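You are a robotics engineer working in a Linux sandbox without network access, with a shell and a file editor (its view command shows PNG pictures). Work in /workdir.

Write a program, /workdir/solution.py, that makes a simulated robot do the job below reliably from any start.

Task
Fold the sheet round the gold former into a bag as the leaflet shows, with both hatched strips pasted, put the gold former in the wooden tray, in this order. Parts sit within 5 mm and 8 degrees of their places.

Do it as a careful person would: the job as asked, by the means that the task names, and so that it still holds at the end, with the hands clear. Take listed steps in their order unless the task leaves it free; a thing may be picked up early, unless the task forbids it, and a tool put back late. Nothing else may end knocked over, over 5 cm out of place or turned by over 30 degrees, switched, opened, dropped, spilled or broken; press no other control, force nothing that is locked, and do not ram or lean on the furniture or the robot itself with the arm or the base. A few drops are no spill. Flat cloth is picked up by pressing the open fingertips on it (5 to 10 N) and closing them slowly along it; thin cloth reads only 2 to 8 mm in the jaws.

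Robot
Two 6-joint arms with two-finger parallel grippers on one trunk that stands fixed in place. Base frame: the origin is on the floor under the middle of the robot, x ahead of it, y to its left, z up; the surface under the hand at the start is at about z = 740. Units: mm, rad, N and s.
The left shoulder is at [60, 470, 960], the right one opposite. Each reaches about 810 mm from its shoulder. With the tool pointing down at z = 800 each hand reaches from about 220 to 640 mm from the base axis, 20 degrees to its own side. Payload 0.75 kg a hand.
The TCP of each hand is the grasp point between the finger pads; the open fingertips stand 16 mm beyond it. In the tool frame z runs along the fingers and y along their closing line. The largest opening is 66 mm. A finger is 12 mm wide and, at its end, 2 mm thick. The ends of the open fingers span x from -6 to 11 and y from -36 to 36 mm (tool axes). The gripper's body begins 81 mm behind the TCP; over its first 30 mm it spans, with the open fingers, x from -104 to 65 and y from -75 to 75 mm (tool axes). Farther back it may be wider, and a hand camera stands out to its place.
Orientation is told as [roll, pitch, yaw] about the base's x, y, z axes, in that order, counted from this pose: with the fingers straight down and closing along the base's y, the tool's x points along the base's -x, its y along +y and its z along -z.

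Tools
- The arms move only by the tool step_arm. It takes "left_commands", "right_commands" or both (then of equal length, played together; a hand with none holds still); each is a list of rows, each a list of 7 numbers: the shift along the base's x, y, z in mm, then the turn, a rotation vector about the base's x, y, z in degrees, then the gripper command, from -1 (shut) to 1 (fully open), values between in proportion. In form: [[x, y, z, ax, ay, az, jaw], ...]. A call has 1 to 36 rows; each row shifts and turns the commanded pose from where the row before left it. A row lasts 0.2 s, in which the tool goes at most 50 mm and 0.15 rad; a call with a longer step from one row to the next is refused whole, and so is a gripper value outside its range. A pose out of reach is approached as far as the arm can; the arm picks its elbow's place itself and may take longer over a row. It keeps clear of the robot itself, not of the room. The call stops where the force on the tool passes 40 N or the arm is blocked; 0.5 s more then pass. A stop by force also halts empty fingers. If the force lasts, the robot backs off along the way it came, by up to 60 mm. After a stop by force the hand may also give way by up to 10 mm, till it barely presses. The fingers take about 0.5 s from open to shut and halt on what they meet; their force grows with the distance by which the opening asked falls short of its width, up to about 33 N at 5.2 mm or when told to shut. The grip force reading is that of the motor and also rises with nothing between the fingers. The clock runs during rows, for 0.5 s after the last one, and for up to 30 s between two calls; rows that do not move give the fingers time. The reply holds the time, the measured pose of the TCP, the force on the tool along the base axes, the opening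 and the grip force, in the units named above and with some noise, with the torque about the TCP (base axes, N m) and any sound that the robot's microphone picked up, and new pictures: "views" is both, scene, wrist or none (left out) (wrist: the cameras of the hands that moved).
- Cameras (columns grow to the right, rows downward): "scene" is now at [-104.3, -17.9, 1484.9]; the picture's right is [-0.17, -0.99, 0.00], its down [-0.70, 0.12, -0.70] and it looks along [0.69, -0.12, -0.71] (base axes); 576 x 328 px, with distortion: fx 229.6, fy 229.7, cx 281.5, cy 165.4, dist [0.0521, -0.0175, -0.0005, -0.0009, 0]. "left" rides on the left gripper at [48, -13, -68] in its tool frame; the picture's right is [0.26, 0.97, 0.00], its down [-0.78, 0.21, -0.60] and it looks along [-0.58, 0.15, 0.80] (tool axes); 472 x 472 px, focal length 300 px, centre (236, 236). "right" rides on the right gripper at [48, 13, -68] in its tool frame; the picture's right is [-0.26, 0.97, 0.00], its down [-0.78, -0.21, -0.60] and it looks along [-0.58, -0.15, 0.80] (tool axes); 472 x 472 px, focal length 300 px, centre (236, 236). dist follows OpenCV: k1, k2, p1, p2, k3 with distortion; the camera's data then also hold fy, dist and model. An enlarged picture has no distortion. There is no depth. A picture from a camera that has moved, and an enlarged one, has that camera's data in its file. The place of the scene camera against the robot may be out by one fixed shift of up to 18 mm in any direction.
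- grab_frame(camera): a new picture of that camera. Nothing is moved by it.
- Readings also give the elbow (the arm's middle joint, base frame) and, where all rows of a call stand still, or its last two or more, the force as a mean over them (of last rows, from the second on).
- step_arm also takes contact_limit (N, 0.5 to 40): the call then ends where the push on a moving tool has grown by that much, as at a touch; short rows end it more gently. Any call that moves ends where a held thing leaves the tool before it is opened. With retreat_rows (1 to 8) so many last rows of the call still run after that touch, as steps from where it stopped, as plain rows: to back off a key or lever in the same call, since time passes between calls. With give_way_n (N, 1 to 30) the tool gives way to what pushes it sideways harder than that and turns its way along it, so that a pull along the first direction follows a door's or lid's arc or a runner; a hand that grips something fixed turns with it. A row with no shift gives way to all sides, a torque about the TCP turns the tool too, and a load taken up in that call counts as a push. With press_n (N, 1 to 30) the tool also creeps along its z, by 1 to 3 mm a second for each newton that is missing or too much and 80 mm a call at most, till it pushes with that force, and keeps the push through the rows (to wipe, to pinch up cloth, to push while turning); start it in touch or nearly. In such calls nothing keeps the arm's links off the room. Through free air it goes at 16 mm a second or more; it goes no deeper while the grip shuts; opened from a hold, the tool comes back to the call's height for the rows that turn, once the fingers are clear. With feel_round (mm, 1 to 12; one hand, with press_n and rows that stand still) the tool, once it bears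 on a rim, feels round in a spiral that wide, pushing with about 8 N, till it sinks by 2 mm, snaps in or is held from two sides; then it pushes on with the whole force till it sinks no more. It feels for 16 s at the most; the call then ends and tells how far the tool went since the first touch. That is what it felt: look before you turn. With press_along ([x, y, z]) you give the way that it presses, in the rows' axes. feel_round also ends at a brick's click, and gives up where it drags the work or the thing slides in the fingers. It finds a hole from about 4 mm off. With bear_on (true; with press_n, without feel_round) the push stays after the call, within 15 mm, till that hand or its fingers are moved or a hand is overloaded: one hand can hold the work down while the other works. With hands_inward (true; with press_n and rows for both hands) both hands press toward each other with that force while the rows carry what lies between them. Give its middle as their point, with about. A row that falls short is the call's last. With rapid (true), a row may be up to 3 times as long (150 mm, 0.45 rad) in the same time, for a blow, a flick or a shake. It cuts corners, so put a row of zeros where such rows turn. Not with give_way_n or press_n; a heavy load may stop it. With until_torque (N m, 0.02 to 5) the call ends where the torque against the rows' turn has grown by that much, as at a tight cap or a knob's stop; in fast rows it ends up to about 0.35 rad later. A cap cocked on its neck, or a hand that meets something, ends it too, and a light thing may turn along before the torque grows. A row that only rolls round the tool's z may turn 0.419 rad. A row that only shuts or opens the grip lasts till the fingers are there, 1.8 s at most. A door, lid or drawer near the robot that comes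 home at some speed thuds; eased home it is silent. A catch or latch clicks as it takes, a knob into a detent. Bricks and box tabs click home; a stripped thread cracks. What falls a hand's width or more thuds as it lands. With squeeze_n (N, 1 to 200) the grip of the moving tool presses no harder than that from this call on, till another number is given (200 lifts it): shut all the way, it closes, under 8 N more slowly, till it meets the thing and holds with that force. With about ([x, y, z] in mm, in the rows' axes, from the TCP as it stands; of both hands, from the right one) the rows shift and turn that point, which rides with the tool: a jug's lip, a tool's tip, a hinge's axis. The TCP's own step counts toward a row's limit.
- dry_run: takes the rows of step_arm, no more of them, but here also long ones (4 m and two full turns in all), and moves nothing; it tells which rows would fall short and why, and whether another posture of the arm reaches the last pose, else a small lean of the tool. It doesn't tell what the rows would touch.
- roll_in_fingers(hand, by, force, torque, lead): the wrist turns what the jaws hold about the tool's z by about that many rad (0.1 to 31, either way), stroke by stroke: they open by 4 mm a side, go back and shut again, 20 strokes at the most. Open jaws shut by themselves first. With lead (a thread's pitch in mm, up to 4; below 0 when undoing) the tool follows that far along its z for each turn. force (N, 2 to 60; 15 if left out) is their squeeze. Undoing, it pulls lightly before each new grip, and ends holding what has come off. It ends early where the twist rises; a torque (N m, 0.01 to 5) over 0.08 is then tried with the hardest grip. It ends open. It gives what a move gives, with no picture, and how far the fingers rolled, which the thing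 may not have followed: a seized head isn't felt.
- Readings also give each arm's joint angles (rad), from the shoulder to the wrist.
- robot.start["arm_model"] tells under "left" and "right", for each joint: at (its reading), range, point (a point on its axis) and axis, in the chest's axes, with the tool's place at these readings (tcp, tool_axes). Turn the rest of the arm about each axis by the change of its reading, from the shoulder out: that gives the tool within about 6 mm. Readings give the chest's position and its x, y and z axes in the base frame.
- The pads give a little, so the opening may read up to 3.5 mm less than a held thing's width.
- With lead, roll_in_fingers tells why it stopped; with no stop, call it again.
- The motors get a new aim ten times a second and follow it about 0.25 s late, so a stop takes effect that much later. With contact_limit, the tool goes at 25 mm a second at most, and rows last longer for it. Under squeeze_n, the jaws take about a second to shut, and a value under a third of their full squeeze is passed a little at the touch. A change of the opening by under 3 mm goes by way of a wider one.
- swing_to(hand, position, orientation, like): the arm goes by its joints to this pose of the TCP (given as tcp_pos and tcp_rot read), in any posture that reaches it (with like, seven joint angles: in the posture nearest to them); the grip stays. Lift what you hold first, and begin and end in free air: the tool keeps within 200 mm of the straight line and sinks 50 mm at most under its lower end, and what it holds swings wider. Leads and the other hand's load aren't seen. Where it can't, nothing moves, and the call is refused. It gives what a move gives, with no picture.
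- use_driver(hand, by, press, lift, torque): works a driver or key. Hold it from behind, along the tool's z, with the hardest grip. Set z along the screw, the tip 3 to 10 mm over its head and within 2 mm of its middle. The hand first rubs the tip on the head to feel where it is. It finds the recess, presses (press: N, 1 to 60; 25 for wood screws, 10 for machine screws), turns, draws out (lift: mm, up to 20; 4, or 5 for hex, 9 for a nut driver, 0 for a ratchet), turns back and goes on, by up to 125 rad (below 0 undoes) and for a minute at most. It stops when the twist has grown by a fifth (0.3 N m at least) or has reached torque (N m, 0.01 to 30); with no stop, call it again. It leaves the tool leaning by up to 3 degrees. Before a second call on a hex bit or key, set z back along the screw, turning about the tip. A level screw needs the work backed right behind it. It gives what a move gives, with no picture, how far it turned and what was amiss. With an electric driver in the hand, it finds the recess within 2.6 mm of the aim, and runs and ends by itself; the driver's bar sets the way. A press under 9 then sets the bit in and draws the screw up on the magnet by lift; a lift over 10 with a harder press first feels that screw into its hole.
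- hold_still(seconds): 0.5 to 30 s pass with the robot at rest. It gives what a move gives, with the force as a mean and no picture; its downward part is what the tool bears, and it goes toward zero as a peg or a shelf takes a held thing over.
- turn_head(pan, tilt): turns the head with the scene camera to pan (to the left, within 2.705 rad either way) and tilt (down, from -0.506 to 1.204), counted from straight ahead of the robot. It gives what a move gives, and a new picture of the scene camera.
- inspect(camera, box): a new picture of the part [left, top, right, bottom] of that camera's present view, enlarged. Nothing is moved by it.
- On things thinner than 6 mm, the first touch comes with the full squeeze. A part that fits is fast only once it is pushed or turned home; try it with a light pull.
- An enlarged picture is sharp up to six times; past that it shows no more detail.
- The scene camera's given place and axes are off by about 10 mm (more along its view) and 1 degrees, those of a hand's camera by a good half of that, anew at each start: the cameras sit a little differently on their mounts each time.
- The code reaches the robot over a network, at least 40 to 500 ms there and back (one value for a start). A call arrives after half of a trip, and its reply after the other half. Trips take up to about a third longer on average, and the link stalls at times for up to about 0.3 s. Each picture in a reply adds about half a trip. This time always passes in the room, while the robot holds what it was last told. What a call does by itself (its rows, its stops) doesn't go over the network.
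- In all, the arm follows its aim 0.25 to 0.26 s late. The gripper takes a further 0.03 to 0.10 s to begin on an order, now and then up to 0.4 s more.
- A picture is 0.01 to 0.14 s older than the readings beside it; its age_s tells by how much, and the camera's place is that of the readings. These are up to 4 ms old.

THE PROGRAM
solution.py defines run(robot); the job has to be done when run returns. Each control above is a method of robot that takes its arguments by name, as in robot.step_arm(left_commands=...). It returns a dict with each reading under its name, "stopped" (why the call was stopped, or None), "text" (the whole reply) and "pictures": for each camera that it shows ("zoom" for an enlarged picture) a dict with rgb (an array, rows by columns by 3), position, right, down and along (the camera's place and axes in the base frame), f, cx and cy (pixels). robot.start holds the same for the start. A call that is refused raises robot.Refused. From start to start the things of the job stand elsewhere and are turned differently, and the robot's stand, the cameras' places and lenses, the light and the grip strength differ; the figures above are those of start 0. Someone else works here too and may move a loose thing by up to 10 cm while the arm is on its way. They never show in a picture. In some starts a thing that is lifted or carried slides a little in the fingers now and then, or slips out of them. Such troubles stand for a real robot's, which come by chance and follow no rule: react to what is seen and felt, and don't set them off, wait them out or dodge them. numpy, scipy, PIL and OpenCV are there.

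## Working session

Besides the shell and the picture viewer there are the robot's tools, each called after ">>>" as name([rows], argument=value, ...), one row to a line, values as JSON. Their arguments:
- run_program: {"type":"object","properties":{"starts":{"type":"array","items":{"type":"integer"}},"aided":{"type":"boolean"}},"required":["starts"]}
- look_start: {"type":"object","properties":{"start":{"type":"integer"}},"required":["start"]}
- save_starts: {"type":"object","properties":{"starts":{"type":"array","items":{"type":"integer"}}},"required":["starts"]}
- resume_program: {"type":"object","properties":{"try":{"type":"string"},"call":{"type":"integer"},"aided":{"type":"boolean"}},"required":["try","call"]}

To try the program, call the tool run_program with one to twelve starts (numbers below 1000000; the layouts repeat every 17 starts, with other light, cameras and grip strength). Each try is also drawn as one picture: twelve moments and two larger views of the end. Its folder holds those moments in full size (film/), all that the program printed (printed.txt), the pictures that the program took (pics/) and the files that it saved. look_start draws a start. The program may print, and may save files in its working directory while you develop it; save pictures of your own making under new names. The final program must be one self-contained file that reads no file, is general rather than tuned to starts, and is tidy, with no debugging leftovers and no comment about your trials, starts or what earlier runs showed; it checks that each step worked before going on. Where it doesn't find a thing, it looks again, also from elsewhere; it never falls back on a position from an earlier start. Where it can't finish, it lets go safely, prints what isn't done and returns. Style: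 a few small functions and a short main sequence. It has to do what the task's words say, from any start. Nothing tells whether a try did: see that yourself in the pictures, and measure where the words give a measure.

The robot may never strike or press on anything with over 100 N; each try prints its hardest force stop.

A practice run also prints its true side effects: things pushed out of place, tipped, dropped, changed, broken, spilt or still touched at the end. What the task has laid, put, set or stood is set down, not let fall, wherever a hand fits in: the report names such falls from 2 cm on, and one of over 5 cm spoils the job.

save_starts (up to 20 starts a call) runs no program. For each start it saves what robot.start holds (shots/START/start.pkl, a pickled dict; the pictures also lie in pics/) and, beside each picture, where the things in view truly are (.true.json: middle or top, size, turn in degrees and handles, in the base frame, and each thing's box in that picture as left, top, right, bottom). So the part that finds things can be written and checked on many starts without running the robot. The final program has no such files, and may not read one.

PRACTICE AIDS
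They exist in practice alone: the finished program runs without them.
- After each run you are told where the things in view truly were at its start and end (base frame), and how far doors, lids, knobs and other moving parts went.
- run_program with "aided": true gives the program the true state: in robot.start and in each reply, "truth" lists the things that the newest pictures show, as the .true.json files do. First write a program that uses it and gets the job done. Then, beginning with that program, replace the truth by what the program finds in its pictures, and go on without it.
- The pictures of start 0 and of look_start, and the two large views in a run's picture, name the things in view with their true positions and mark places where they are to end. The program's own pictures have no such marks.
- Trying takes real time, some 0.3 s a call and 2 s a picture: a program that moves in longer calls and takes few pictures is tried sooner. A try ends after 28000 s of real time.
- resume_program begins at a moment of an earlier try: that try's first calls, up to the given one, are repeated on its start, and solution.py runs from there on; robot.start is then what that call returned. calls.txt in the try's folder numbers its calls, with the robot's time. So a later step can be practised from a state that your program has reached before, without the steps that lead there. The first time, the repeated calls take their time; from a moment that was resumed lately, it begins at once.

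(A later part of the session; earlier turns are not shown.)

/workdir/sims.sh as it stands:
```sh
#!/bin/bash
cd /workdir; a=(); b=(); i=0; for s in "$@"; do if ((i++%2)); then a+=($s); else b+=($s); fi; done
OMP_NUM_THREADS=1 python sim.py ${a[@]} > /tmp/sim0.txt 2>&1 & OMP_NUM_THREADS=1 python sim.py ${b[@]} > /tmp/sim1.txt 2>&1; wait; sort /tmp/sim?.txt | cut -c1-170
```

```bash
cd /workdir; cat src/bench.py src/push.py src/main.py src/dbg.py
```

```text
# ---------------------------------------------------------------- the robot at its table

PLACE = np.array([10, 10, 0.1])
ALL_YAWS = np.radians(np.arange(-180, 180, 5))


class Bench:
    """Arms, scene camera and what is known of the things on the table."""

    def __init__(self, robot):
        self.robot, self.rig, self.room = robot, Rig(robot), Room()
        self.left, self.right = self.arms = self.rig.left, self.rig.right
        self.move, self.grip = self.rig.move, self.rig.grip
        self.work = FLAT.copy()
        for arm in self.arms:
            self.rig.set_posture(arm, self.rest(1))
        self.eye = Eye(robot)
        self.survey = self.brace = None

    def at(self, *point):
        """A point given in the sheet's axes."""
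        return WORK.place(self.work, point)

    def toward(self, *direction):
        return rz(self.work[YAW]) @ direction

    @staticmethod
    def rest(bend):
        return np.array([0, -0.3, 1.8, 0, 1.3 if bend > 0 else -0.5, 0])

    def gap(self, arm, q):
        """Distance of a hand from everything, the other hand and the level of the work's top included."""
        other = self.right if arm is self.left else self.left
        points = carried(arm.pose(q, TCP), hand_points(OPEN))
        return min(self.room.hand_gap(arm, q, OPEN), points[:, 2].min() - WORK.corners(self.work)[:, 2].max(),
                   cdist(points, carried(other.pose(point=TCP), hand_points(other.jaw))).min() - 15)

    def travel(self, arm, goal, margin=25.0, **options):
        """Takes the arm through free air to a posture, over the things on the table where need be."""
        arm.push = np.zeros(3)
        if goal[4] * arm.aim[4] < 0:
            self.park(arm)
            self.rig.set_posture(arm, self.rest(goal[4]))
        out, down = self.way_up(arm, arm.aim, margin), self.way_up(arm, goal, margin)[::-1]
        wanted = min(margin, self.gap(arm, out[-1]) - 3, self.gap(arm, down[0]) - 3)
        routes = [[]] + [[raised(arm, out[-1], h), raised(arm, down[0], h)] for h in (1050, 1130, 1240)]
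        routes.append([routes[-1][0], self.rest(goal[4]), routes[-1][1]])
        lacks = [max(wanted - min(self.gap(arm, q) for q in swing(out[-1], *route, down[0])), 0) for route in routes]
        if min(lacks): print('   lacks', np.array(lacks), wanted)  # DBG
        if min(lacks) > margin / 2:
            raise Trouble(f'no clear way for the {arm.side} arm')
        return self.rig.play({arm: swing(*out, *routes[np.argmin(lacks)], *down)}, **options)

    def way_up(self, arm, q, margin):
        """Postures that take the hand up from q, edging away from what is near, until it is in the clear."""
        way, (p, r) = [q], arm.pose(q)
        steps = np.array([[0, 0, 20], [8, 0, 20], [0, 8, 20], [-8, 0, 20], [0, -8, 20]])
        while len(way) < 10 and self.gap(arm, way[-1]) < margin + 15:
            higher = arm.solve(p + steps, r, bend=np.sign(q[4]))
            near = np.flatnonzero(np.abs(higher - way[-1]).max(1) < 1)
            if not len(near):
                break
            k = near[np.minimum(self.room.hand_gap(arm, higher[near], OPEN), 15).argmax()]
            way.append(higher[k])
            p = p + steps[k]
        return way

    def park(self, *arms):
        for arm in arms or self.arms:
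            if np.abs(arm.aim - self.rest(arm.aim[4])).max() > 0.1:
                self.travel(arm, self.rest(arm.aim[4]))

    def choose(self, arm, ways, bends=(1, -1)):
        """Room, number and wrist bend of the best of some ways: roomy enough, early in the list, bent as the arm is."""
        options = [(self.room.rate(arm, way, bend)[-1], k, bend) for k, way in enumerate(ways) for bend in bends]
        return max(options, key=lambda o: min(o[0], 15) - o[1] / len(ways) + 1.5 * o[2] * np.sign(arm.aim[4]))

    def approach(self, arm, ways, bends=(1, -1)):
        """Picks one of several ways, takes the hand to its first pose and returns its number."""
        room, k, bend = self.choose(arm, ways, bends)
        if room < -8:
            raise Trouble(f'no room for the {arm.side} hand')
        arm.jaw = ways[k].jaw
        self.travel(arm, arm.solve(ways[k].places[0], ways[k].turns[0], ways[k].point, bend))
        return k

    def follow(self, arm, way, **options):
        return self.move(arm, *way.poses(), point=way.point, **options)

    def lift(self, arm, *shift):
        """Ends a push and draws the hand away by a shift in the sheet's axes."""
        arm.push, (p, r) = np.zeros(3), arm.pose(arm.aim)
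        self.move(arm, (p + self.toward(*shift), r))

    def hand_view(self, arm, on_tool=False):
        """A new picture of a hand's camera, placed in the base frame or in the tool's axes."""
        view = View(self.robot.grab_frame(camera=arm.side)['pictures'][arm.side])
        view.pos, view.axes = arm.camera(None if on_tool else arm.q, arm.errors)
        return view

    def lookouts(self, state):
        """Views of a thing's last place and of the whole table by the scene camera, then by each hand that is free."""
        if state[X] > 0:
            yield self.eye.look(frame(state)[0], 700), None
        for width in (1350, 900):
            yield self.eye.look(np.array([410, 90, TABLE]), width), None
        for arm in self.arms:
            for turn in (0.3, 0.9) if arm.jaw or arm.width < 10 else ():
                self.travel(arm, np.array([turn, 0, 1.45, 0, 2, 0]))
                view = self.hand_view(arm)
                self.park(arm)
                yield view, arm

    def search(self, name, model, state, yaws=ALL_YAWS, width=560, rough=None):
        """Finds a thing anywhere on the table, by a rough model first if one is given. Returns the fit."""
        spread = np.r_[PLACE * [1, 1, len(yaws) > 1], np.zeros(len(state) - 3)]
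        for view, arm in self.lookouts(state):
            score, guess = locate(view, rough or model, yaws)
            print('   search', name, round(score, 2), guess[:3] * [1, 1, 57.3], end='')  # DBG
            if score > 0.35:
                guess = np.r_[guess, state[3:]]
                close = self.eye.look(frame(guess)[0] + 30 * Z, width)
                for v in (close, view) if arm else (close,):
                    fit = Fit(v, model, guess, spread).refine((16, 8), (COLOUR,)).refine((10, 5, 3))
                    print(' fit', round(fit.share, 2), fit.count, fit.state[:3] * [1, 1, 57.3]); show(fit, name)  # DBG
                    if fit.share > 0.35:
                        return fit
        raise Trouble(f'the {name} is not to be seen')

    def find_holder(self):
        self.room.holder = self.search('holder', HOLDER, self.room.holder, [0], 400).state

    def find_tray(self):
        self.room.tray = self.search('tray', TRAY, self.room.tray, ALL_YAWS[18:54]).state

    def find_work(self):
        fit = self.search('sheet', WORK, self.work, rough=wrapped_former() if self.work[R_BACK] > 1 else FORMER)
        self.work = fit.state
        return fit

    def confirm(self, model, state, within=5):
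        """Makes sure, with the hands on the spot, that a thing still lies where it was found."""
        view = self.eye.look(model.corners(state).mean(0), 560)
        fit = Fit(view, model, state, np.r_[0.06 * within * PLACE, np.zeros(len(state) - 3)]).refine((within, 3))
        print('   confirm', round(fit.share, 2), fit.count, (fit.state - state)[:3] * [1, 1, 57.3])  # DBG
        if fit.share < 0.35 or np.abs(model.corners(fit.state) - model.corners(state)).max() > within:
            show(fit, 'moved')  # DBG
            raise Trouble('a thing is not where it was expected')
        return fit

    def confirm_tray(self):
        """Its edges alone would not tell of a shift along its length, so no table may show where it should be."""
        view = self.confirm(TRAY, self.room.tray, within=12).view
        inside = cv2.erode(paint(view, TRAY, self.room.tray), np.ones((7, 7))) == WOOD
        bare = (view.yellow < 0.13) & (view.light > -0.2)
        print('   tray bare', bare[inside].mean())  # DBG
        if bare[inside].mean() > 0.08:
            raise Trouble('the tray has been moved')

    def viewpoints(self, arm, count):
        """Postures, as unlike as can be, from which the hand camera sees the work."""
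        target, dice = self.at(0, 0, 35), np.random.default_rng(0)
        aside, tilt, roll, far = dice.uniform([-50, 0, -95, 190], [50, 60, 95, 320], (500, 4)).T
        r = hand(arm.bearing(target) + aside, tilt, roll)
        q = arm.solve(target - r @ arm.mount[1] @ unit([0, -0.3, 1]) * far[:, None], r, arm.mount[0], 1)
        options = np.array([o for o in q[leeway(q) > 0.15] if self.gap(arm, o) > 45])
        if not len(options):
            return []
        chosen = [options.mean(0)]
        for _ in range(count):
            apart = np.linalg.norm((options[:, None] - chosen) * [2, 2, 2, 1, 1.5, 0.7], axis=2).min(1)
            chosen.append(options[apart.argmax()])
        return sorted(chosen[1:], key=lambda o: o[3] - 0.5 * o[5])

    def calibrate(self, arm, count):
        """Shows the flat work to the scene camera and then, from so many postures, to a hand's camera."""
        view = self.find_work().view
        self.survey.new_station(self.work, 5 * PLACE)
        self.survey.add(self.eye, None, sight_work(view, self.work, 0.02, 15))
        pictures, good, arm.jaw = [], 0, OPEN
        for q in self.viewpoints(arm, count):
            pictures.append(self.travel(arm, q, margin=42, views='wrist')['pictures'][arm.side])
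            view = View(pictures[-1])
            view.pos, view.axes = arm.camera(arm.q, arm.errors)
            self.work[:3] = self.survey.station
            fit = sight_work(view, self.work, 0.06, 10, arm.pose()[0])
            print(round(fit.share, 2), fit.x[-3:], end=' ')  # DBG
            if fit.share > 0.6:
                self.survey.add(arm, arm.q, fit)
                good += 1
        self.park(arm)
        if good < 0.6 * count:
            raise Trouble(f'the {arm.side} camera does not make out the sheet')
        fit = sight_fingers(arm, pictures)
        print('fingers', round(fit.share, 2))  # DBG
        if fit.share > 0.6:
            self.survey.add(arm, None, fit)
        self.work[:3] = self.survey.station
        self.confirm(WORK, self.work)


# ---------------------------------------------------------------- shifting the work to where the hands can get at it

class Push:
    """Fingertips bear on a point of the former and drive it, with its sheet, straight on or round a pivot."""
    SHARES = np.linspace(0, 1, 13)
    FARTHEST, WIDEST = 120, np.radians(72)

    def __init__(self, contact, heading, pivot=None):
        self.ahead, self.pivot, self.strokes = rz(np.radians(heading))[:, 0], pivot, []
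        self.sense = 0 if pivot is None else np.sign((contact[0] - pivot) * heading)
        for tilt in (25, 0):
            for aside in (0, 90, -90, 180) if self.sense else (0, 180):
                overhang = 0.4 - np.tan(np.radians(tilt)) * np.cos(np.radians(aside))
                touch = contact - self.ahead * (5 + 17 * max(overhang, 0))
                places = [touch - 10 * self.ahead + 55 * Z, touch - 10 * self.ahead, touch]
                self.strokes.append(Stroke(places, heading + aside, tilt, 0, 0 if self.sense else OPEN, (3, 0, 16)))

    def stations(self, start, shares=SHARES):
        turn = self.sense * self.WIDEST * shares
        if self.sense:
            local = np.c_[self.pivot * (1 - np.cos(turn)), -self.pivot * np.sin(turn), turn]
        else:
            local = np.outer(self.FARTHEST * shares, self.ahead)
        return carried((start, rz(start[..., YAW])), local)


def side_pushes(handle_pivot):
    return [Push((u, v * sign, z), 90 * sign, pivot) for sign in (1, -1)
            for u, v, z, pivot in ((8, -49.5, 32, None), (133, -14, 22, handle_pivot), (-64, -49.5, 32, 110))]


TUBE_PUSHES = [Push((92.7, 0, 32), 180)] + side_pushes(-88)
SHEET_PUSHES = [Push((92.7, 0, 32), 180)] + side_pushes(-50) + [Push((-77.3, 0, 32), 0)]
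YAW_WEIGHT = np.array([1, 1, 130])


def footprint(state):
    """Points along the edges of the work, in its own axes."""
    corners = WORK.corners(np.r_[0, 0, 0, state[3:]]) - TABLE * Z
    panels = corners[16:56].reshape(-1, 4, 3)
    edges = [panels + (np.roll(panels, 1, 1) - panels) * k / 3 for k in range(3)]
    return np.unique(np.vstack([corners[8:16], np.reshape(edges, (-1, 3))]).round(), axis=0)


def least_room(needs, stations):
    """The least of the rooms that several needs have at each station."""
    room = np.full(len(stations), 20.0)
    for need in needs:
        hopeful = room > -8
        if hopeful.any():
            room[hopeful] = np.minimum(room[hopeful], need(stations[hopeful]))
    return room


def outcomes(bench, pushes, starts):
    """All that one push can do from these stations: rows of station, cost, and numbers of start, push and share."""
    shape, rows = footprint(bench.work), []
    for k, push in enumerate(pushes):
        stations = push.stations(starts)
        gap = np.minimum.accumulate(bench.room.clearance(shape, stations[:, 1:]), 1)
        ways = [stroke.riding(stations) for stroke in push.strokes]
        room = np.max([bench.room.rate(arm, way, 1) for arm in bench.arms for way in ways], 0)[:, 3:]
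        i, j = np.nonzero((gap > -6) & (room > 4))
        cost = 4 * np.maximum(6 - gap[i, j], 0) + 2 * np.maximum(12 - room[i, j], 0)
        rows.append(np.c_[stations[i, j + 1], cost, i, np.full(len(i), k), j + 1])
    return np.vstack(rows)


def first_push(bench, pushes, goals, needs, enough):
    """Beam search for a short row of pushes that ends at a good station; gives the first one and its share, if any."""
    tree = cKDTree(np.vstack([goals + [0, 0, 2 * np.pi * k] for k in (-1, 0, 1)]) * YAW_WEIGHT)
    beam = np.r_[bench.work[:2], wrap(bench.work[YAW]), np.zeros(4)][None]
    for depth in range(9):
        found = outcomes(bench, pushes, beam[:, :3])
        if not len(found):
            break
        if depth:
            parents = beam[found[:, 4].astype(int)]
            found[:, 3], found[:, 5:] = found[:, 3] + parents[:, 3], parents[:, 5:]
        distance = tree.query(found[:, :3] * YAW_WEIGHT)[0]
        near = found[distance < 20]
        room = least_room(needs, near[:, :3])
        if (room >= enough).any():
            best = near[np.where(room >= enough, room - 0.2 * near[:, 3] - 0.05 * near[:, 6], -np.inf).argmax()]
            print('   plan', depth + 1, best[:3] * [1, 1, 57.3], best[3:])  # DBG
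            return pushes[int(best[5])], int(best[6])
        found = found[np.argsort(distance + found[:, 3])]
        beam = found[np.sort(np.unique(np.round(found[:, :3] * YAW_WEIGHT / 35), axis=0, return_index=True)[1])[:30]]
    return None


def shove(bench, push, count):
    stations = push.stations(bench.work[:3])[:count + 1]
    ways = [stroke.riding(stations) for stroke in push.strokes]
    arm = max(bench.arms, key=lambda a: bench.choose(a, ways)[0])
    way = ways[bench.approach(arm, ways)]
    bench.confirm(WORK, bench.work)
    bench.follow(arm, way[1:2])
    bench.follow(arm, way[2:], free=False)
    bench.work[:3] = stations[-1]
    bench.lift(arm, *-8 * push.ahead)
    bench.park(arm)
    print('   pushed by', arm.side, 'to', stations[-1] * [1, 1, 57.3])  # DBG


def arrange(bench, pushes, needs, yaws):
    """Pushes the work about until it lies at one of these yaws (degrees) with room for what is to be done next."""
    grid = np.array(np.meshgrid(np.arange(330, 521, 13), np.arange(-80, 281, 13), np.radians(yaws))).reshape(3, -1).T
    room = least_room(needs, grid)
    enough = min(14, room.max() - 3)
    for _ in range(16):
        print('   stations', room.max(), enough, (room >= enough).sum(), least_room(needs, bench.work[None, :3]))  # DBG
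        if least_room(needs, bench.work[None, :3])[0] >= max(min(enough - 1, 10), -5):
            return
        plan = first_push(bench, pushes, grid[room >= enough], needs, max(enough, -4))
        enough -= 0.5 if plan else 4
        if plan:
            shove(bench, *plan)
            bench.confirm_tray()
            bench.find_work()
    raise Trouble('the work cannot be pushed to where the hands can get at it')


# ---------------------------------------------------------------- the job

def look_round(bench):
    bench.survey = Survey(bench.rig, bench.eye)
    bench.find_holder()
    bench.find_tray()


def gauge(bench):
    bench.calibrate(bench.left, 9)
    bench.calibrate(bench.right, 7)
    bench.room.back = max(bench.room.back, WORK.corners(bench.work)[:, 0].max())


def lay_out_sheet(bench):
    bench.find_holder()
    bench.find_tray()
    bench.find_work()
    arrange(bench, SHEET_PUSHES, tube_needs(bench), np.r_[-30:31:10, 150:211:10])


def hold_tube(bench):
    """Turns the tube's end to the left hand and takes the handle. A bag that is partly off is taken as it lies."""
    bench.find_tray()
    if np.degrees(bench.work[BOTTOM]) > PRESSES[BOTTOM][1]:
        view, models = bench.eye.look(bench.at(0, 0, 0), 700), map(wrapped_former, np.linspace(81.5, -77, 21))
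        model = max(models, key=lambda m: locate(view, m, bench.work[YAW] + ALL_YAWS[30:43])[0])
        bench.work[:3] = bench.search('former', model, bench.work[:3]).state
    else:
        model = bench.find_work().model
        arrange(bench, TUBE_PUSHES, end_needs(bench), np.r_[-118:-55:8])
    bench.brace = Brace(bench, model)


def let_go(bench):
    """Ends all pushes, opens a hand that holds something, and takes both hands up and away."""
    for arm in bench.arms:
        for _ in range(2):
            with suppress(Trouble, bench.robot.Refused):
                arm.push = np.zeros(3)
                bench.rig.play({arm: [arm.q]}, free=False)
                if arm.width > arm.jaw + 10:
                    bench.grip(arm, min(arm.width + 24, OPEN))
                bench.park(arm)
                break


def carry_out(bench, prepare, steps):
    """Does some steps in their order, preparing anew after any trouble. Returns the names of those left undone."""
    left = list(steps)
    for _ in range(4):
        try:
            prepare(bench)
            tell(bench, '== ' + prepare.__name__); keep(bench, prepare.__name__)  # DBG
            while left:
                steps[left[0]](bench)
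                tell(bench, '== ' + left[0]); keep(bench, left[0])  # DBG
                del left[0]
            break
        except (Trouble, bench.robot.Refused) as trouble:
            print(f'Trouble while {left[0]}: {trouble}')
            print(traceback.format_exc()[-700:]); tell(bench, 'TROUBLE')  # DBG
        finally:
            let_go(bench)
    return left


STAGES = ((look_round, {'gauging arms and cameras': gauge}),
          (lay_out_sheet, {'pasting the side strip': partial(paste, name='side'),
                           'raising the sides': raise_wings,
                           'closing the back seam': fold_tube}),
          (hold_tube, {'folding tucks and points': partial(fold_flaps, flaps=[L_TUCK, R_TUCK, L_POINT, R_POINT]),
                       'pasting and closing the bottom': close_bottom,
                       'taking the bag off the former': push_bag_off}),
          (Bench.find_tray, {'putting the former in the tray': put_former_in_tray}))


def run(robot):
    bench = Bench(robot)
    for k, (prepare, steps) in enumerate(STAGES):
        undone = carry_out(bench, prepare, steps)
        if undone:
            print('Not done:', ', '.join(undone + [name for _, later in STAGES[k + 1:] for name in later]))
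            return
    print('The bag is folded and pasted, and the former lies in the tray.')


def draw(fit, scale=1):
    im = cv2.resize(np.ascontiguousarray(fit.view.rgb), None, fx=scale, fy=scale)
    w, px, n, kind = fit.samples((0, 1, 2, 3))
    for p, k in zip(px, kind):
        cv2.circle(im, tuple(int(round(v)) for v in ((p + .5) * scale - .5) * 16), 16, [(255, 0, 0), (0, 200, 0), (255, 0, 255), (0, 160, 255)][k], -1, cv2.LINE_AA, 4)
    cv2.putText(im, f'{fit.share:.2f} {fit.count}', (5, im.shape[0] - 8), 0, 0.6, (255, 0, 0), 2)
    return im
def show(fit, name):
    n = Spy.me.n if Spy.me else 0; cv2.imwrite(f'v{n:03d}_{name}.jpg', draw(fit)[..., ::-1])
    v = fit.view; np.savez_compressed(f'v{n:03d}_{name}.npz', rgb=v.rgb, position=v.pos, right=v.axes[:, 0], down=v.axes[:, 1], along=v.axes[:, 2], f=v.f, cx=v.centre[0] + .5, cy=v.centre[1] + .5, state=fit.prior[:-6])
def sheet(ims, cols, name, scale=1):
    h = max(i.shape[0] for i in ims); w = max(i.shape[1] for i in ims); rows = (len(ims) + cols - 1) // cols
    M = np.zeros((h * rows, w * cols, 3), np.uint8)
    for k, i in enumerate(ims): M[k // cols * h:k // cols * h + i.shape[0], k % cols * w:k % cols * w + i.shape[1]] = i
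    cv2.imwrite(name, cv2.resize(M, None, fx=scale, fy=scale, interpolation=cv2.INTER_AREA)[..., ::-1])
def tdict(reply):
    return {x['name'].replace('white scored ', '').replace('sheet ', '').replace(' flap',''): x for x in reply.get('truth') or []}
def true_flat(reply):
    t = tdict(reply)
    ref = {('gold former','centre'):(33.7,0),('sheet','centre'):(0,0),('bottom','centre'):(-102.4,0),('bottom','pivot'):(-81.3,0),('left back','centre'):(1.1,127.8),('left back','pivot'):(1.4,98.8),('left point','centre'):(-95.7,126),('left point','pivot'):(-80,122.3),('left side','centre'):(1.4,74.4),('left tuck','centre'):(-92,74.4),('right back','centre'):(1.1,-129.3),('right back','pivot'):(1.4,-100.3),('right point','centre'):(-95.7,-127.4),('right point','pivot'):(-80,-123.7),('right side','centre'):(1.4,-75.3),('right tuck','centre'):(-92,-75.3)}
    a = np.array([complex(*v) for k, v in ref.items() if k[0] in t]); b = np.array([complex(*t[k[0]][k[1]][:2]) for k in ref if k[0] in t])
    r = ((b - b.mean()) * np.conj(a - a.mean())).sum(); r /= abs(r); o = b.mean() - r * a.mean()
    s = FLAT.copy(); s[:3] = o.real, o.imag, np.angle(r); return s
import pickle, io, traceback
np.set_printoptions(precision=1, suppress=True, linewidth=220)
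class Spy:
    me = None
    def __init__(s, robot): Spy.me = s; s.r = robot; s.n = 0; s.start = robot.start; s.Refused = robot.Refused; s.last = robot.start; s.t = robot.start.get('time', 0); s.truth = tdict(robot.start)
    def __getattr__(s, k):
        f = getattr(s.r, k)
        def g(**kw):
            s.n += 1; r = f(**kw); s.last = r; s.t = r.get('time', s.t); s.truth.update(tdict(r))
            if r.get('stopped'): print('STOPPED', s.n, r['stopped'])
            for l in r.get('text', '').split('\n'):
                if 'sound' in l or 'thud' in l: print('SOUND', s.n, l)
            return r
        return g
class _P(pickle.Pickler):
    def persistent_id(s, o):
        if isinstance(o, Spy): return 'robot'
        if o is Survey.miss: return 'Survey.miss'
        if isinstance(o, type) and globals().get(o.__name__) is o and o.__module__ == Spy.__module__: return o.__name__
class Stop(BaseException): pass
def keep(job, name):
    job.robot.hold_still(seconds=0.5); job.done = getattr(job, 'done', []) + [name]
    with open(f'k{job.robot.n:03d}.pkl', 'wb') as f: _P(f).dump((job.robot.n, job))
    if STOP and STOP in name: raise Stop
import builtins
def print(*a, **k):
    if not Spy.me or not Spy.me.start or str(a[0]).startswith(('Trouble', 'Not done', 'The bag', 'STOPPED', 'SOUND')): builtins.print(*[str(x)[:160] if Spy.me and Spy.me.start else x for x in a], **k)
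    if Spy.me and Spy.me.start:
        with open('log.txt', 'a') as f: builtins.print(*a, **k, file=f)
def run(robot):
    b = restore(robot, '/workdir/runs/' + PKL + '.pkl') if PKL else Bench(Spy(robot)); done = list(getattr(b, 'done', []))
    try:
        for prepare, steps in STAGES:
            def once(b):
                if prepare.__name__ in done: done.remove(prepare.__name__)
                else: prepare(b)
            once.__name__ = prepare.__name__; steps = {k: v for k, v in steps.items() if k not in done}
            if not steps:
                if b.done[-1] in dict(STAGES)[prepare]: let_go(b)
            elif carry_out(b, once, steps): return print('Not done')
        print('The bag is done')
    except Stop: pass
    except Exception: builtins.print(traceback.format_exc()[-900:]); tell(b, 'CRASH')
def restore(robot, blob):
    spy = Spy(robot); u = pickle.Unpickler(io.BytesIO(blob) if isinstance(blob, bytes) else open(blob, 'rb'))
    u.persistent_load = lambda k: spy if k == 'robot' else eval(k)
    spy.n, job = u.load()
    return job
def tell(job, tag='', point=None):
    if not job.robot.truth: return print(tag, f't={job.robot.t:.0f} (call {job.robot.n})')
    v = job.eye.look(WORK.place(job.work, [0, 0, 25]), 520); t = job.robot.truth; F = rz(job.work[YAW]); o = job.at(0, 0, 0)
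    cv2.imwrite(f'v{job.robot.n:03d}_T{tag.replace("== ", "").split()[0]}.jpg', v.rgb[..., ::-1])
    print(tag, f't={job.robot.t:.0f}', ' '.join(f"{abs(t[k]['now']):.0f}" if k in t else '?' for k in ('left side','left back','right side','right back','left tuck','right tuck','left point','right point','bottom')),
          *[f"| {k[-6:]} {(t[k]['centre'] - o) @ F - d} {np.degrees(wrap(2 * (np.radians(t[k]['yaw'] + 90) - job.work[YAW]))) / 2:.0f} t{t[k]['tilt']}" for k, d in (('sheet', 0), ('gold former', np.array([33.7, 0, 25]))) if k in t],
          '' if point is None else f'tip {(job.left.pose(point=np.array(point))[0] - o) @ F}', '' if point is None else f'F {job.left.force @ F} {job.right.force @ F}', f'({job.robot.n})')
    return v
```

```bash
cd /workdir; cat src/bottle.py src/tube.py sim.py
```

```text
# ---------------------------------------------------------------- the paste bottle

BOTTLE_RADIUS, BAND_TO_NOZZLE = 19.2, 101.0


def thickest_patch(mask):
    """Pixels (column, row) of the patch of a mask that has the largest solid core."""
    labels = cv2.connectedComponents(cv2.morphologyEx(mask.astype(np.uint8), cv2.MORPH_OPEN, np.ones((3, 3))))[1]
    core = labels[cv2.erode(mask.astype(np.uint8), np.ones((4, 4))) > 0]
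    return np.argwhere(labels == (np.bincount(core).argmax() if len(core) else -1))[:, ::-1]


def sight_band(view, axis):
    """Middle of the bottle's blue band, by its width, and the bottle's direction, by its slant."""
    pixels = thickest_patch(view.blue)
    if len(pixels) < 150:
        raise Trouble('the paste bottle is not to be seen')
    rays = view.ray(pixels)
    for _ in range(4):
        ahead = unit(np.cross(np.cross(axis, rays.mean(0)), axis))
        aside = np.cross(axis, ahead)
        angle = np.arctan2(rays @ aside, rays @ ahead)
        middle, far = (angle.max() + angle.min()) / 2, BOTTLE_RADIUS / np.sin(np.ptp(angle) / 2)
        centre = view.pos + far * (ahead * np.cos(middle) + aside * np.sin(middle))
        depth = np.sqrt(np.abs(BOTTLE_RADIUS ** 2 - (far * np.sin(angle - middle)) ** 2))
        reach = (far * np.cos(angle - middle) - depth) / np.hypot(rays @ aside, rays @ ahead)
        points = (view.pos + rays * reach[:, None] - centre)[depth > 7]
        terms = np.c_[np.ones(len(points)), points @ ahead, points @ aside]
        along, a, b = np.linalg.lstsq(terms, points @ axis, rcond=None)[0]
        centre, axis = centre + along * axis, unit(axis - a * ahead - b * aside)
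    return centre, axis


def strip(state, name, along, across=0.0):
    """A point of a hatched strip in the sheet's axes: along and across run from -1 to 1."""
    along, across = np.asarray(along, float)[..., None], np.asarray(across, float)[..., None]
    if name == 'side':
        root, outward, _ = WORK.wing(state, -1)[1]
        return root + (50.6 + 8.1 * across) * outward + (2.7 + 69 * along) * U
    root, outward = WORK.bottom(state, 0), WORK.bottom(state, 1) - WORK.bottom(state, 0)
    return root + (31.4 + 9 * across) * outward + 26 * along * [0, 1, 0]


def bare_spots(bench, name):
    """The places along a strip at which the scene camera shows blue hatching all the way across, so no paste."""
    along = np.linspace(-0.88, 0.88, 16) if name == 'side' else np.linspace(-0.7, 0.7, 5)
    view = bench.eye.look(bench.at(*strip(bench.work, name, 0)), 400)
    fit = Fit(view, WORK, bench.work, 0, 0.001, 2).refine((6, 3))
    nearby = along[:, None, None] + np.linspace(-1, 1, 15) / len(along)
    points = strip(bench.work, name, nearby, np.linspace(-0.7, 0.7, 15)[:, None])
    pixels = view.project(WORK.place(bench.work, points), *fit.camera())
    blue, seen = -view.sample(view.yellow, pixels).mean(2), view.sample(view.dark, pixels).mean((1, 2)) < 0.1
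    print('   blue', (100 * blue.min(1)).round(), (100 * blue.max(1)).round(), seen * 1); show(fit, 'paste')  # DBG
    return along[seen & (blue.min(1) > 0.35 * np.median(blue.max(1)))]


class Bottle:
    """The paste bottle in the left hand, from its holder and back."""
    GRIP_LEVEL, BAND_LEVEL, REST_LEVEL, CARRY_LEVEL, LEAN = TABLE + 104, TABLE + 114, TABLE + 18, TABLE + 95, 30
    ASIDE = (-40, -20, -60, -5)  # headings off the arm's plane, which keep the wrist from going straight
    NOZZLE = (GRIP_LEVEL - REST_LEVEL) * -Z @ hand(0, LEAN)

    def __init__(self, bench):
        self.bench, self.arm = bench, bench.left
        self.home = self.heading = self.nozzle = self.axis = None

    def take(self):
        bench, arm = self.bench, self.arm
        place = np.r_[bench.room.holder[:2], self.GRIP_LEVEL]
        turns = hand(arm.bearing(place) + self.ASIDE, self.LEAN)
        ways = [Way(place - [[55], [0]] * r[:, 2], np.array([r, r]), OPEN, TCP) for r in turns]
        r = turns[bench.approach(arm, ways, bends=(1,))]
        view = bench.hand_view(arm)
        band = view.on_level(view.project(sight_band(view, -Z)[0]), self.BAND_LEVEL)
        print('   band', band)  # DBG
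        if np.linalg.norm(band[:2] - place[:2]) > 36:
            raise Trouble('the paste bottle is not in its holder')
        bench.move(arm, (np.r_[band[:2], self.GRIP_LEVEL], r), point=TCP, within=2)
        bench.grip(arm, 0)
        self.heading, self.nozzle, self.axis = self.facing(), self.NOZZLE, unit(self.NOZZLE)
        self.watch()
        if np.linalg.norm((self.standing() - bench.room.seat)[:2]) > 9:
            bench.room.seat = self.standing()
        self.home = bench.room.seat

    def standing(self):
        """Where the bottle's shoulder is, seen from above, and the level of its nozzle."""
        shoulder, nozzle = carried(self.arm.pose(point=TCP), np.array([self.nozzle - 32 * self.axis, self.nozzle]))
        return np.r_[shoulder[:2], nozzle[2]]

    def watch(self):
        """Looks how the bottle lies in the fingers now. Returns how far (mm) its nozzle has slid."""
        band, axis = sight_band(self.bench.hand_view(self.arm, on_tool=True), self.axis)
        if self.arm.width < 25 or np.linalg.norm(np.cross(band, axis)) > 20:
            raise Trouble('the paste bottle is not in the hand')
        before, self.nozzle, self.axis = self.nozzle, band + BAND_TO_NOZZLE * axis, axis
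        t = self.bench.robot.truth.get('paste bottle'); print('   nozzle', self.nozzle, self.axis * 57, self.standing(), t['centre'] if t else '')  # DBG
        return np.linalg.norm(self.nozzle - before)

    def carry(self, *places, heading, **options):
        """Takes the nozzle through places with the bottle upright."""
        self.bench.move(self.arm, *[(p, upright(heading, self.axis)) for p in places], point=self.nozzle, **options)

    def facing(self):
        ahead = self.arm.pose()[1][:, 2]
        return np.degrees(np.arctan2(ahead[1], ahead[0]))

    def lift(self):
        for _ in range(3):
            place = self.arm.pose(point=self.nozzle)[0]
            if place[2] < self.CARRY_LEVEL - 9:
                self.carry(np.r_[place[:2], self.CARRY_LEVEL], heading=self.facing(), free=False)
                self.watch()

    def fly(self, place, heading):
        self.lift()
        self.carry(np.r_[place[:2], self.CARRY_LEVEL], heading=heading, step=16)
        self.watch()

    def hover(self, place, heading):
        for _ in range(3):
            self.carry(place, heading=heading, within=1.5)
            if self.watch() < 2.5:
                break

    def draw(self, ends):
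        rooms = np.minimum(line_rooms(self.bench, ends, self.nozzle, self.axis), 22)
        heading = self.arm.bearing(ends.mean(0)) + self.ASIDE[rooms.argmax()]
        self.fly(ends[0], heading)
        self.bench.confirm(WORK, self.bench.work, within=10 if self.bench.brace else 5)
        self.hover(ends[0] + 15 * Z, heading)
        self.carry(*ends, ends[1] + 15 * Z, heading=heading, step=4, free=False)
        self.fly(self.home, self.heading)

    def lower(self, seat):
        """Takes the bottle down to a seat, in stages that end just past the holder's rim and past the ring in there.

        What the arm misses by above the rim is made up for. Tells whether the bottle went all the way.
        """
        lead = np.zeros(3)
        self.carry(seat + 44 * Z, heading=self.heading, free=False)
        for height, slack in ((34, 7), (24, 7), (13.5, 2.4), (6.5, 2.4), (1, 5)):
            with suppress(Trouble):
                self.carry(seat + height * Z + lead, heading=self.heading, step=4.5, free=False)
            self.watch()
            miss = self.standing() - seat - height * Z
            print('    stage', height, miss, lead, seat - self.home)  # DBG
            if miss[2] > slack:
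                return False
            lead -= 0.7 * miss * (height > 20)
        return True

    def put_back(self):
        """Lowers the bottle into its holder. Each place where it sticks makes others likelier to be the middle."""
        bench, arm = self.bench, self.arm
        self.watch()
        if np.linalg.norm((self.standing() - self.home)[:2]) > 15:
            self.fly(self.home, self.heading)
        self.hover(self.home + 62 * Z, self.heading)
        seats = self.home + box(np.linspace(-6, 6, 25), np.linspace(-6, 6, 25), (0,))
        odds = np.exp(-((seats - self.home) ** 2).sum(1) / 10)
        for _ in range(12):
            if self.lower(seats[(goes_in(seats, seats) @ odds).argmax()]):
                break
            odds *= 1 - goes_in([self.standing()], seats)[0]
        bench.grip(arm, OPEN)
        p, r = arm.pose()
        bench.move(arm, (p + 70 * Z - 20 * r[:, 2], r), step=14)
        print('   back', bench.robot.grab_frame(camera='left') and bench.robot.truth.get('paste bottle'))  # DBG


def goes_in(places, middles):
    """The chance that the bottle, at each of some places, goes into a holder at each of some middles."""
    return np.interp(cdist(np.array(places)[:, :2], middles[:, :2]), (1.5, 3.5), (0.85, 0))


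def upright(heading, axis):
    """The hand's orientation in which a bottle that lies along this axis of the tool hangs straight down."""
    return hand(heading, np.degrees(np.arctan2(axis[0], axis[2])))


def line_rooms(bench, ends, nozzle=Bottle.NOZZLE, axis=Bottle.NOZZLE):
    """The room for bringing the nozzle down, drawing it between two ends and lifting it, for each heading."""
    bearing, above = bench.left.bearing(ends.mean(-2, keepdims=True)), ends * [1, 1, 0] + Bottle.CARRY_LEVEL * Z
    places = np.concatenate([above[..., :1, :], ends, above[..., 1:, :]], -2)
    ways = [Way(places, upright(bearing + aside, axis), 2 * BOTTLE_RADIUS, nozzle) for aside in Bottle.ASIDE]
    return np.array([bench.room.rate(bench.left, way, 1)[..., -1] for way in ways])


def paste_room(bench, name, stations):
    """Some room is kept in hand for the way in which the bottle will come to lie in the fingers."""
    return line_rooms(bench, carried(frame(stations), strip(FLAT, name, (-1, 1)))).max(0) - 8


def paste(bench, name):
    """Draws paste along a strip, and again a little lower wherever none has been laid."""
    bottle, bare = Bottle(bench), np.array([-1.0, 1.0])
    bench.find_holder()
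    bottle.take()
    try:
        bottle.lift()
        if np.linalg.norm(bottle.nozzle - Bottle.NOZZLE) > 22:
            raise Trouble('the paste bottle has slid in the fingers')
        for depth in (1, 3, 5):
            span = np.clip([bare.max() + 0.3, bare.min() - 0.4], -1.04 if name == 'side' else -1.12, 1)
            bottle.draw(WORK.place(bench.work, strip(bench.work, name, span, 0.2 * (name == 'bottom')) - depth * Z))
            bare = bare_spots(bench, name)
            if not len(bare):
                break
    finally:
        bottle.put_back()
    if len(bare) > 1:
        raise Trouble(f'the {name} strip takes no paste')


# ---------------------------------------------------------------- the tube: sides up, left back down, right back on top

def blade(roll):
    """The tip of the lower finger of an open hand that is rolled by a quarter turn."""
    return 3, 34.3 * np.sign(roll), 16


def wing_stroke(sign, keys, roll=0):
    """A stroke across the left (1) or right (-1) wing. A key is a distance from the middle, a height and a tilt."""
    v, z, tilt = np.transpose(keys)
    return Stroke(np.c_[0 * v, sign * v - 0.6, z], -90 * sign, tilt, roll, OPEN, blade(roll) if roll else TIP)


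def scoops(sign):
    keys = ((168, 60, 25), (165, 16, 25), (140, 12, 25), (125, 25, 30), (100, 42, 36), (75, 48, 42), (51, 43, 47),
            (105, 48, 38), (142, 62, 30))
    return [wing_stroke(sign, keys, roll) for roll in (90, -90)]


def side_stroke(sign):
    return wing_stroke(sign, ((147, 100, 32), (143, 52, 34), (118, 68, 44), (86, 76, 52), (54, 44, 55)))


def back_stroke(sign):
    keys = ((60, 50), (56, 86), (33, 76), (27, 57)) if sign > 0 else ((60, 50), (56, 94), (15, 84), (0, 58))
    return wing_stroke(sign, [(v, z, 55) for v, z in keys])


def wing_room(bench, arm, strokes, stations):
    """The room that an arm has for some strokes on the wing that lies on its side."""
    signs, room = wing_of(arm, stations), np.zeros(len(stations))
    for sign in set(signs):
        room[signs == sign] = bench.room.best(arm, strokes(sign), stations[signs == sign])
    return room


def wing_of(arm, station):
    return -SENSE[arm.side] * np.sign(np.cos(station[..., YAW]))


def tube_needs(bench):
    needs = [lambda s: 100 * (np.abs(np.cos(s[:, YAW])) - 0.65), lambda s: s[:, X] - 318,
             lambda s: 3 * bench.room.clearance(footprint(FLAT), s), partial(paste_room, bench, 'side')]
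    for strokes in (lambda sign: [side_stroke(sign)], lambda sign: [back_stroke(sign)], scoops):
        needs += [partial(wing_room, bench, arm, strokes) for arm in bench.arms]
    return needs


def together(bench, ways, part, **options):
    paths = {arm: arm.line(*way[part].poses(), point=way.point, step=6) for arm, way in ways.items()}
    bench.rig.play(paths, **options)


def start_both(bench, strokes):
    ways = {}
    for arm in bench.arms:
        options = [stroke.at(bench.work) for stroke in strokes(wing_of(arm, bench.work))]
        ways[arm] = options[bench.approach(arm, options)]
    return ways


def raise_wings(bench):
    """Both hands scoop the wings up at once, so that their pushes on the work cancel."""
    ways = start_both(bench, scoops)
    bench.confirm(WORK, bench.work)
    together(bench, ways, slice(1, 2))
    together(bench, ways, slice(2, -2), free=False)
    bench.robot.hold_still(seconds=5)
    together(bench, ways, slice(-2, None), free=False)
    tell(bench, 'released')  # DBG
    bench.work[[L_SIDE, R_SIDE, L_BACK, R_BACK]] = np.radians([48, 48, 8, 8])


def find_mouth(bench):
    """How far along the former its top is covered by paper."""
    view, u = bench.eye.look(bench.at(0, 0, 25), 400), np.arange(-77, 92)
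    pixels = view.project(WORK.place(bench.work, box(u, (-30, 0, 30), (50,)).reshape(-1, 3, 3)))
    paper = 1 - 2 * view.sample(view.gold, pixels) - view.sample(view.dark, pixels)
    print('   mouth', u[np.cumsum(paper.mean(1)).argmax()])  # DBG
    return u[np.cumsum(paper.mean(1)).argmax()]


def fold_tube(bench):
    ways = start_both(bench, lambda sign: [side_stroke(sign)])
    bench.confirm(WORK, bench.work)
    together(bench, ways, slice(1, None), free=False)
    arms = sorted(bench.arms, key=lambda a: -wing_of(a, bench.work))
    for arm, force in zip(arms, (4, 7)):
        bench.follow(arm, back_stroke(wing_of(arm, bench.work)).at(bench.work), step=6, free=False)
        arm.push = -force * Z
        bench.rig.play({arm: [arm.aim]}, free=False, ease=False)
    bench.robot.hold_still(seconds=6)
    bench.work[[L_SIDE, R_SIDE, L_BACK, R_BACK]] = np.pi / 2
    for arm in arms:
        bench.lift(arm, 0, 25 * wing_of(arm, bench.work), 30)
    bench.park()
    if find_mouth(bench) < 40:
        bench.work[[L_SIDE, R_SIDE, L_BACK, R_BACK]] = np.radians(48)
        raise Trouble('the seam has sprung open')
# kinematic dry run of the whole job with stubbed senses: sim.py seeds...
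import time,sys,json,glob
for f in 'base arm vision survey room bench push bottle tube end main dbg'.split(): exec(compile(''.join(l if '# DBG' not in l else '\n' for l in open(f'src/{f}.py')),f'src/{f}.py','exec'))
src=open('plan1.py').read(); exec(src[src.index('def layout'):src.index('def sim(')])
print=builtins.print
class Fk: start={}; Refused=KeyError
b0=restore(Fk(),'runs/059_start28/k009.pkl')
def one(s):
    rng=np.random.default_rng(s); b=setup(s%17,rng); log=[]; n=rng.normal
    b.room.holder=np.r_[b.room.holder[:2]+n(size=2)*3,0]; b.room.tray+=n(size=3)*[3,3,.01]; b.work[:3]+=n(size=3)*[3,3,.01]
    rig=b.rig=Rig.__new__(Rig); rig.left,rig.right=b.arms; b.move,b.grip=rig.move,None; worst=[99,'']; calls=[0]
    for a,a0 in zip(b.arms,b0.arms): a.mount=a0.mount; a.width=66; a.force=np.zeros(3); a.push=np.zeros(3)
    def play(paths,**k):
        calls[0]+=max(map(len,paths.values()))+6
        for a,p in paths.items():
            g=b.room.hand_gap(a,np.array(p),max(a.jaw,a.width if a.jaw==0 and a.held else 0)).min()
            if g<worst[0] and not (a is b.left and any(f.name in('take','put_back','fly','lift') for f in traceback.extract_stack())): worst[:]=g,a.side+':'+'/'.join(f.name for f in traceback.extract_stack()[2:-1])
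            a.q=a.aim=p[-1]
        d=cdist(*[carried(a.pose(point=TCP),hand_points(a.jaw)) for a in b.arms]).min()
        if d<5: log.append(f'HANDS{d:.0f}')
    def grip(a,o): a.jaw=o; a.held=o==0; a.width=o or 28; return a.width
    def setp(a,q): a.q=a.aim=q
    for a in b.arms: a.held=False
    rig.play=play; b.grip=grip; rig.set_posture=setp
    b.robot=type('R',(),{'hold_still':lambda *a,**k:None,'Refused':KeyError})()
    def fw(): b.work[:3]+=n(size=3)*[2.5,2.5,.025]; return type('F',(),{'model':WORK})
    b.find_work=fw; b.brace=None; b.confirm_tray=b.find_tray=b.find_holder=lambda:None; b.confirm=lambda m,s,**k:type('F',(),{'state':s}); b.hand_view=lambda *a,**k:type("V",(),{"on_level":lambda p,z:p,"project":lambda p:p,"gold":np.ones(3,bool),"wood":np.ones(3,bool)})
    b.search=lambda *a,**k:type('F',(),{'state':b.work[:3].copy()})
    ax1=rot(n(size=3)*[.01,.04,.01])@unit(Bottle.NOZZLE); c1=Bottle.NOZZLE-101*unit(Bottle.NOZZLE)+n(size=3)*[3,1,3]; b.room.seat=np.zeros(3)
    G=globals(); G['sight_band']=lambda v,ax:(np.r_[b.room.holder[:2],857],ax) if ax[2]==-1 else (c1,ax1)
    G['headroom']=lambda b,a,blk:a.pose(point=TCP)[0][2]-774; bc=G.setdefault('bc0',best_carry)
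    def bc2(*a):
        r=bc(*a)
        if len(a[2])>1 and 'm' not in ''.join(log): log.append(f'm{r[0]:.1f}')
        return r
    G['best_carry']=bc2
    G['paint']=lambda *a:np.ones(3)
    G['bare_spots']=lambda *a:[]; m=iter([83,83,-77]); G['find_mouth']=lambda *a:next(m)
    G['Fit']=type('F',(),{'__init__':lambda *a:None,'refine':lambda s,*a:s,'scan':lambda s,k,v:v[-1],'share':1})
    sh=G.setdefault('shove0',shove)
    def sh2(bench,push,count): log.append('p'); sh(bench,push,count)
    G['shove']=sh2
    try:
        for prepare,steps in STAGES[1:]:
            if prepare is not Bench.find_tray: prepare(b)
            log.append(str((b.work[:3]*[1,1,57.3]).round().astype(int)))
            for f in steps.values(): f(b)
            let_go(b)
        res='ok'
    except Trouble as e: res='FAIL '+str(e)+' '+'/'.join(f.name for f in traceback.extract_tb(e.__traceback__)[1:])
    print(s,s%17,res,''.join(log),f'gap {worst[0]:.0f} {worst[1] if worst[0]<3 else ""} {calls[0]/5:.0f}s',flush=True)
for s in map(int,sys.argv[1:]): one(s)
```

```bash
cd /workdir; cat plan1.py | head -40; ./sims.sh 429 446 412 395 378 361; nproc
```

```text
import time,sys,json,glob
for f in 'base arm vision survey room bench push bottle tube end dbg'.split(): exec(open(f'src/{f}.py').read())
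def layout(s):
    th={}
    for f in glob.glob(f'shots/{s}/pics/*.true.json'):
        for x in json.load(open(f))['things']: th[x['name']]=x
    return {'truth':list(th.values())}
def mkarm(side):
    a=Arm.__new__(Arm); a.side=side; a.errors=np.zeros(13); a.q=a.aim=np.array([0,-.3,1.8,0,1.3,0]); a.jaw=66; return a
def setup(s,rng=None):
    r=layout(s); t=tdict(r); b=Bench.__new__(Bench); b.left,b.right=b.arms=mkarm('left'),mkarm('right'); b.work=true_flat(r); room=b.room=Room()
    room.holder=np.array(t['paste bottle']['centre']); room.tray=np.r_[t['wooden tray']['centre'][:2],np.radians(t['wooden tray']['yaw']+90)]
    if rng is not None:
        for a in b.arms: a.errors[:6]=rng.normal(size=6)*[.015,.015,.015,.03,.04,.06]
    room.back=max(540,WORK.corners(b.work)[:,0].max()); b.eye=type('E',(),{})(); b.eye.whole=type('E',(),{'pos':np.array([-104,20,1480.])})(); return b
def sim(b,pushes,needs,yaws,rng):
    log=[]
    def shove(bench,push,count):
        st=push.stations(bench.work[:3])[:count+1]; g=bench.room.clearance(footprint(bench.work),st).min()
        bench.work[:3]=st[-1]+rng.normal(size=3)*[2.5,2.5,.025]; log.append(f'{pushes.index(push)}x{count}({g:.0f})')
    globals()['shove']=shove; b.find_work=lambda:None; t=time.time()
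    try: arrange(b,pushes,needs,yaws); res='ok'
    except Trouble as e: res='FAIL '+str(e)[:25]
    return f"{res} {' '.join(log)} -> {(b.work[:3]*[1,1,57.3]).round()} room {least_room(needs,b.work[None,:3])[0]:.0f} {time.time()-t:.0f}s"
_p=print; print=lambda *a,**k:None
if __name__=='__main__':
  for s in map(int,sys.argv[1:]):
    rng=np.random.default_rng(s); b=setup(s%17,rng if s>16 else None)
    _p(s,(b.work[:3]*[1,1,57.3]).round(),sim(b,SHEET_PUSHES,tube_needs(b),np.r_[-30:31:10,150:211:10],rng))
    b.work[[L_SIDE,L_BACK,R_SIDE,R_BACK]]=np.pi/2
    _p('      ',sim(b,TUBE_PUSHES,end_needs(b),np.r_[-118:-55:8],rng),flush=True)
361 4 ok p[345 181   7]ppp[339 147 -89][339 147 -89]m6.5 gap -0 left:close_bottom/fold_flaps/<genexpr>/<genexpr>/fold_flap/follow/move 491s
378 4 ok pp[350 181   6]pp[365 137 -67][365 137 -67]m6.5 gap 2 left:fold_flaps/<genexpr>/<genexpr>/fold_flap/follow/move 493s
395 4 ok p[351 169   9]pppppp[358 143 -96][358 143 -96]m6.5 gap 3 left:fold_flaps/<genexpr>/<genexpr>/fold_flap/follow/move 561s
412 4 ok p[349 182   6]ppp[406 153 -75][406 153 -75]m6.0 gap 0 left:fold_flaps/<genexpr>/<genexpr>/fold_flap/follow/move 497s
429 4 FAIL no room for the right hand put_former_in_tray/carry_former/take_handle/approach p[344 177   4]ppppp[414 151 -71][414 151 -71]m-98.5 gap -1 left:fold_flaps/<gen
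446 4 ok p[343 182   9]pp[393 165 -75][393 165 -75]m6.0 gap -7 left:close_bottom/fold_flaps/<genexpr>/<genexpr>/fold_flap/follow/move 482s
2
```

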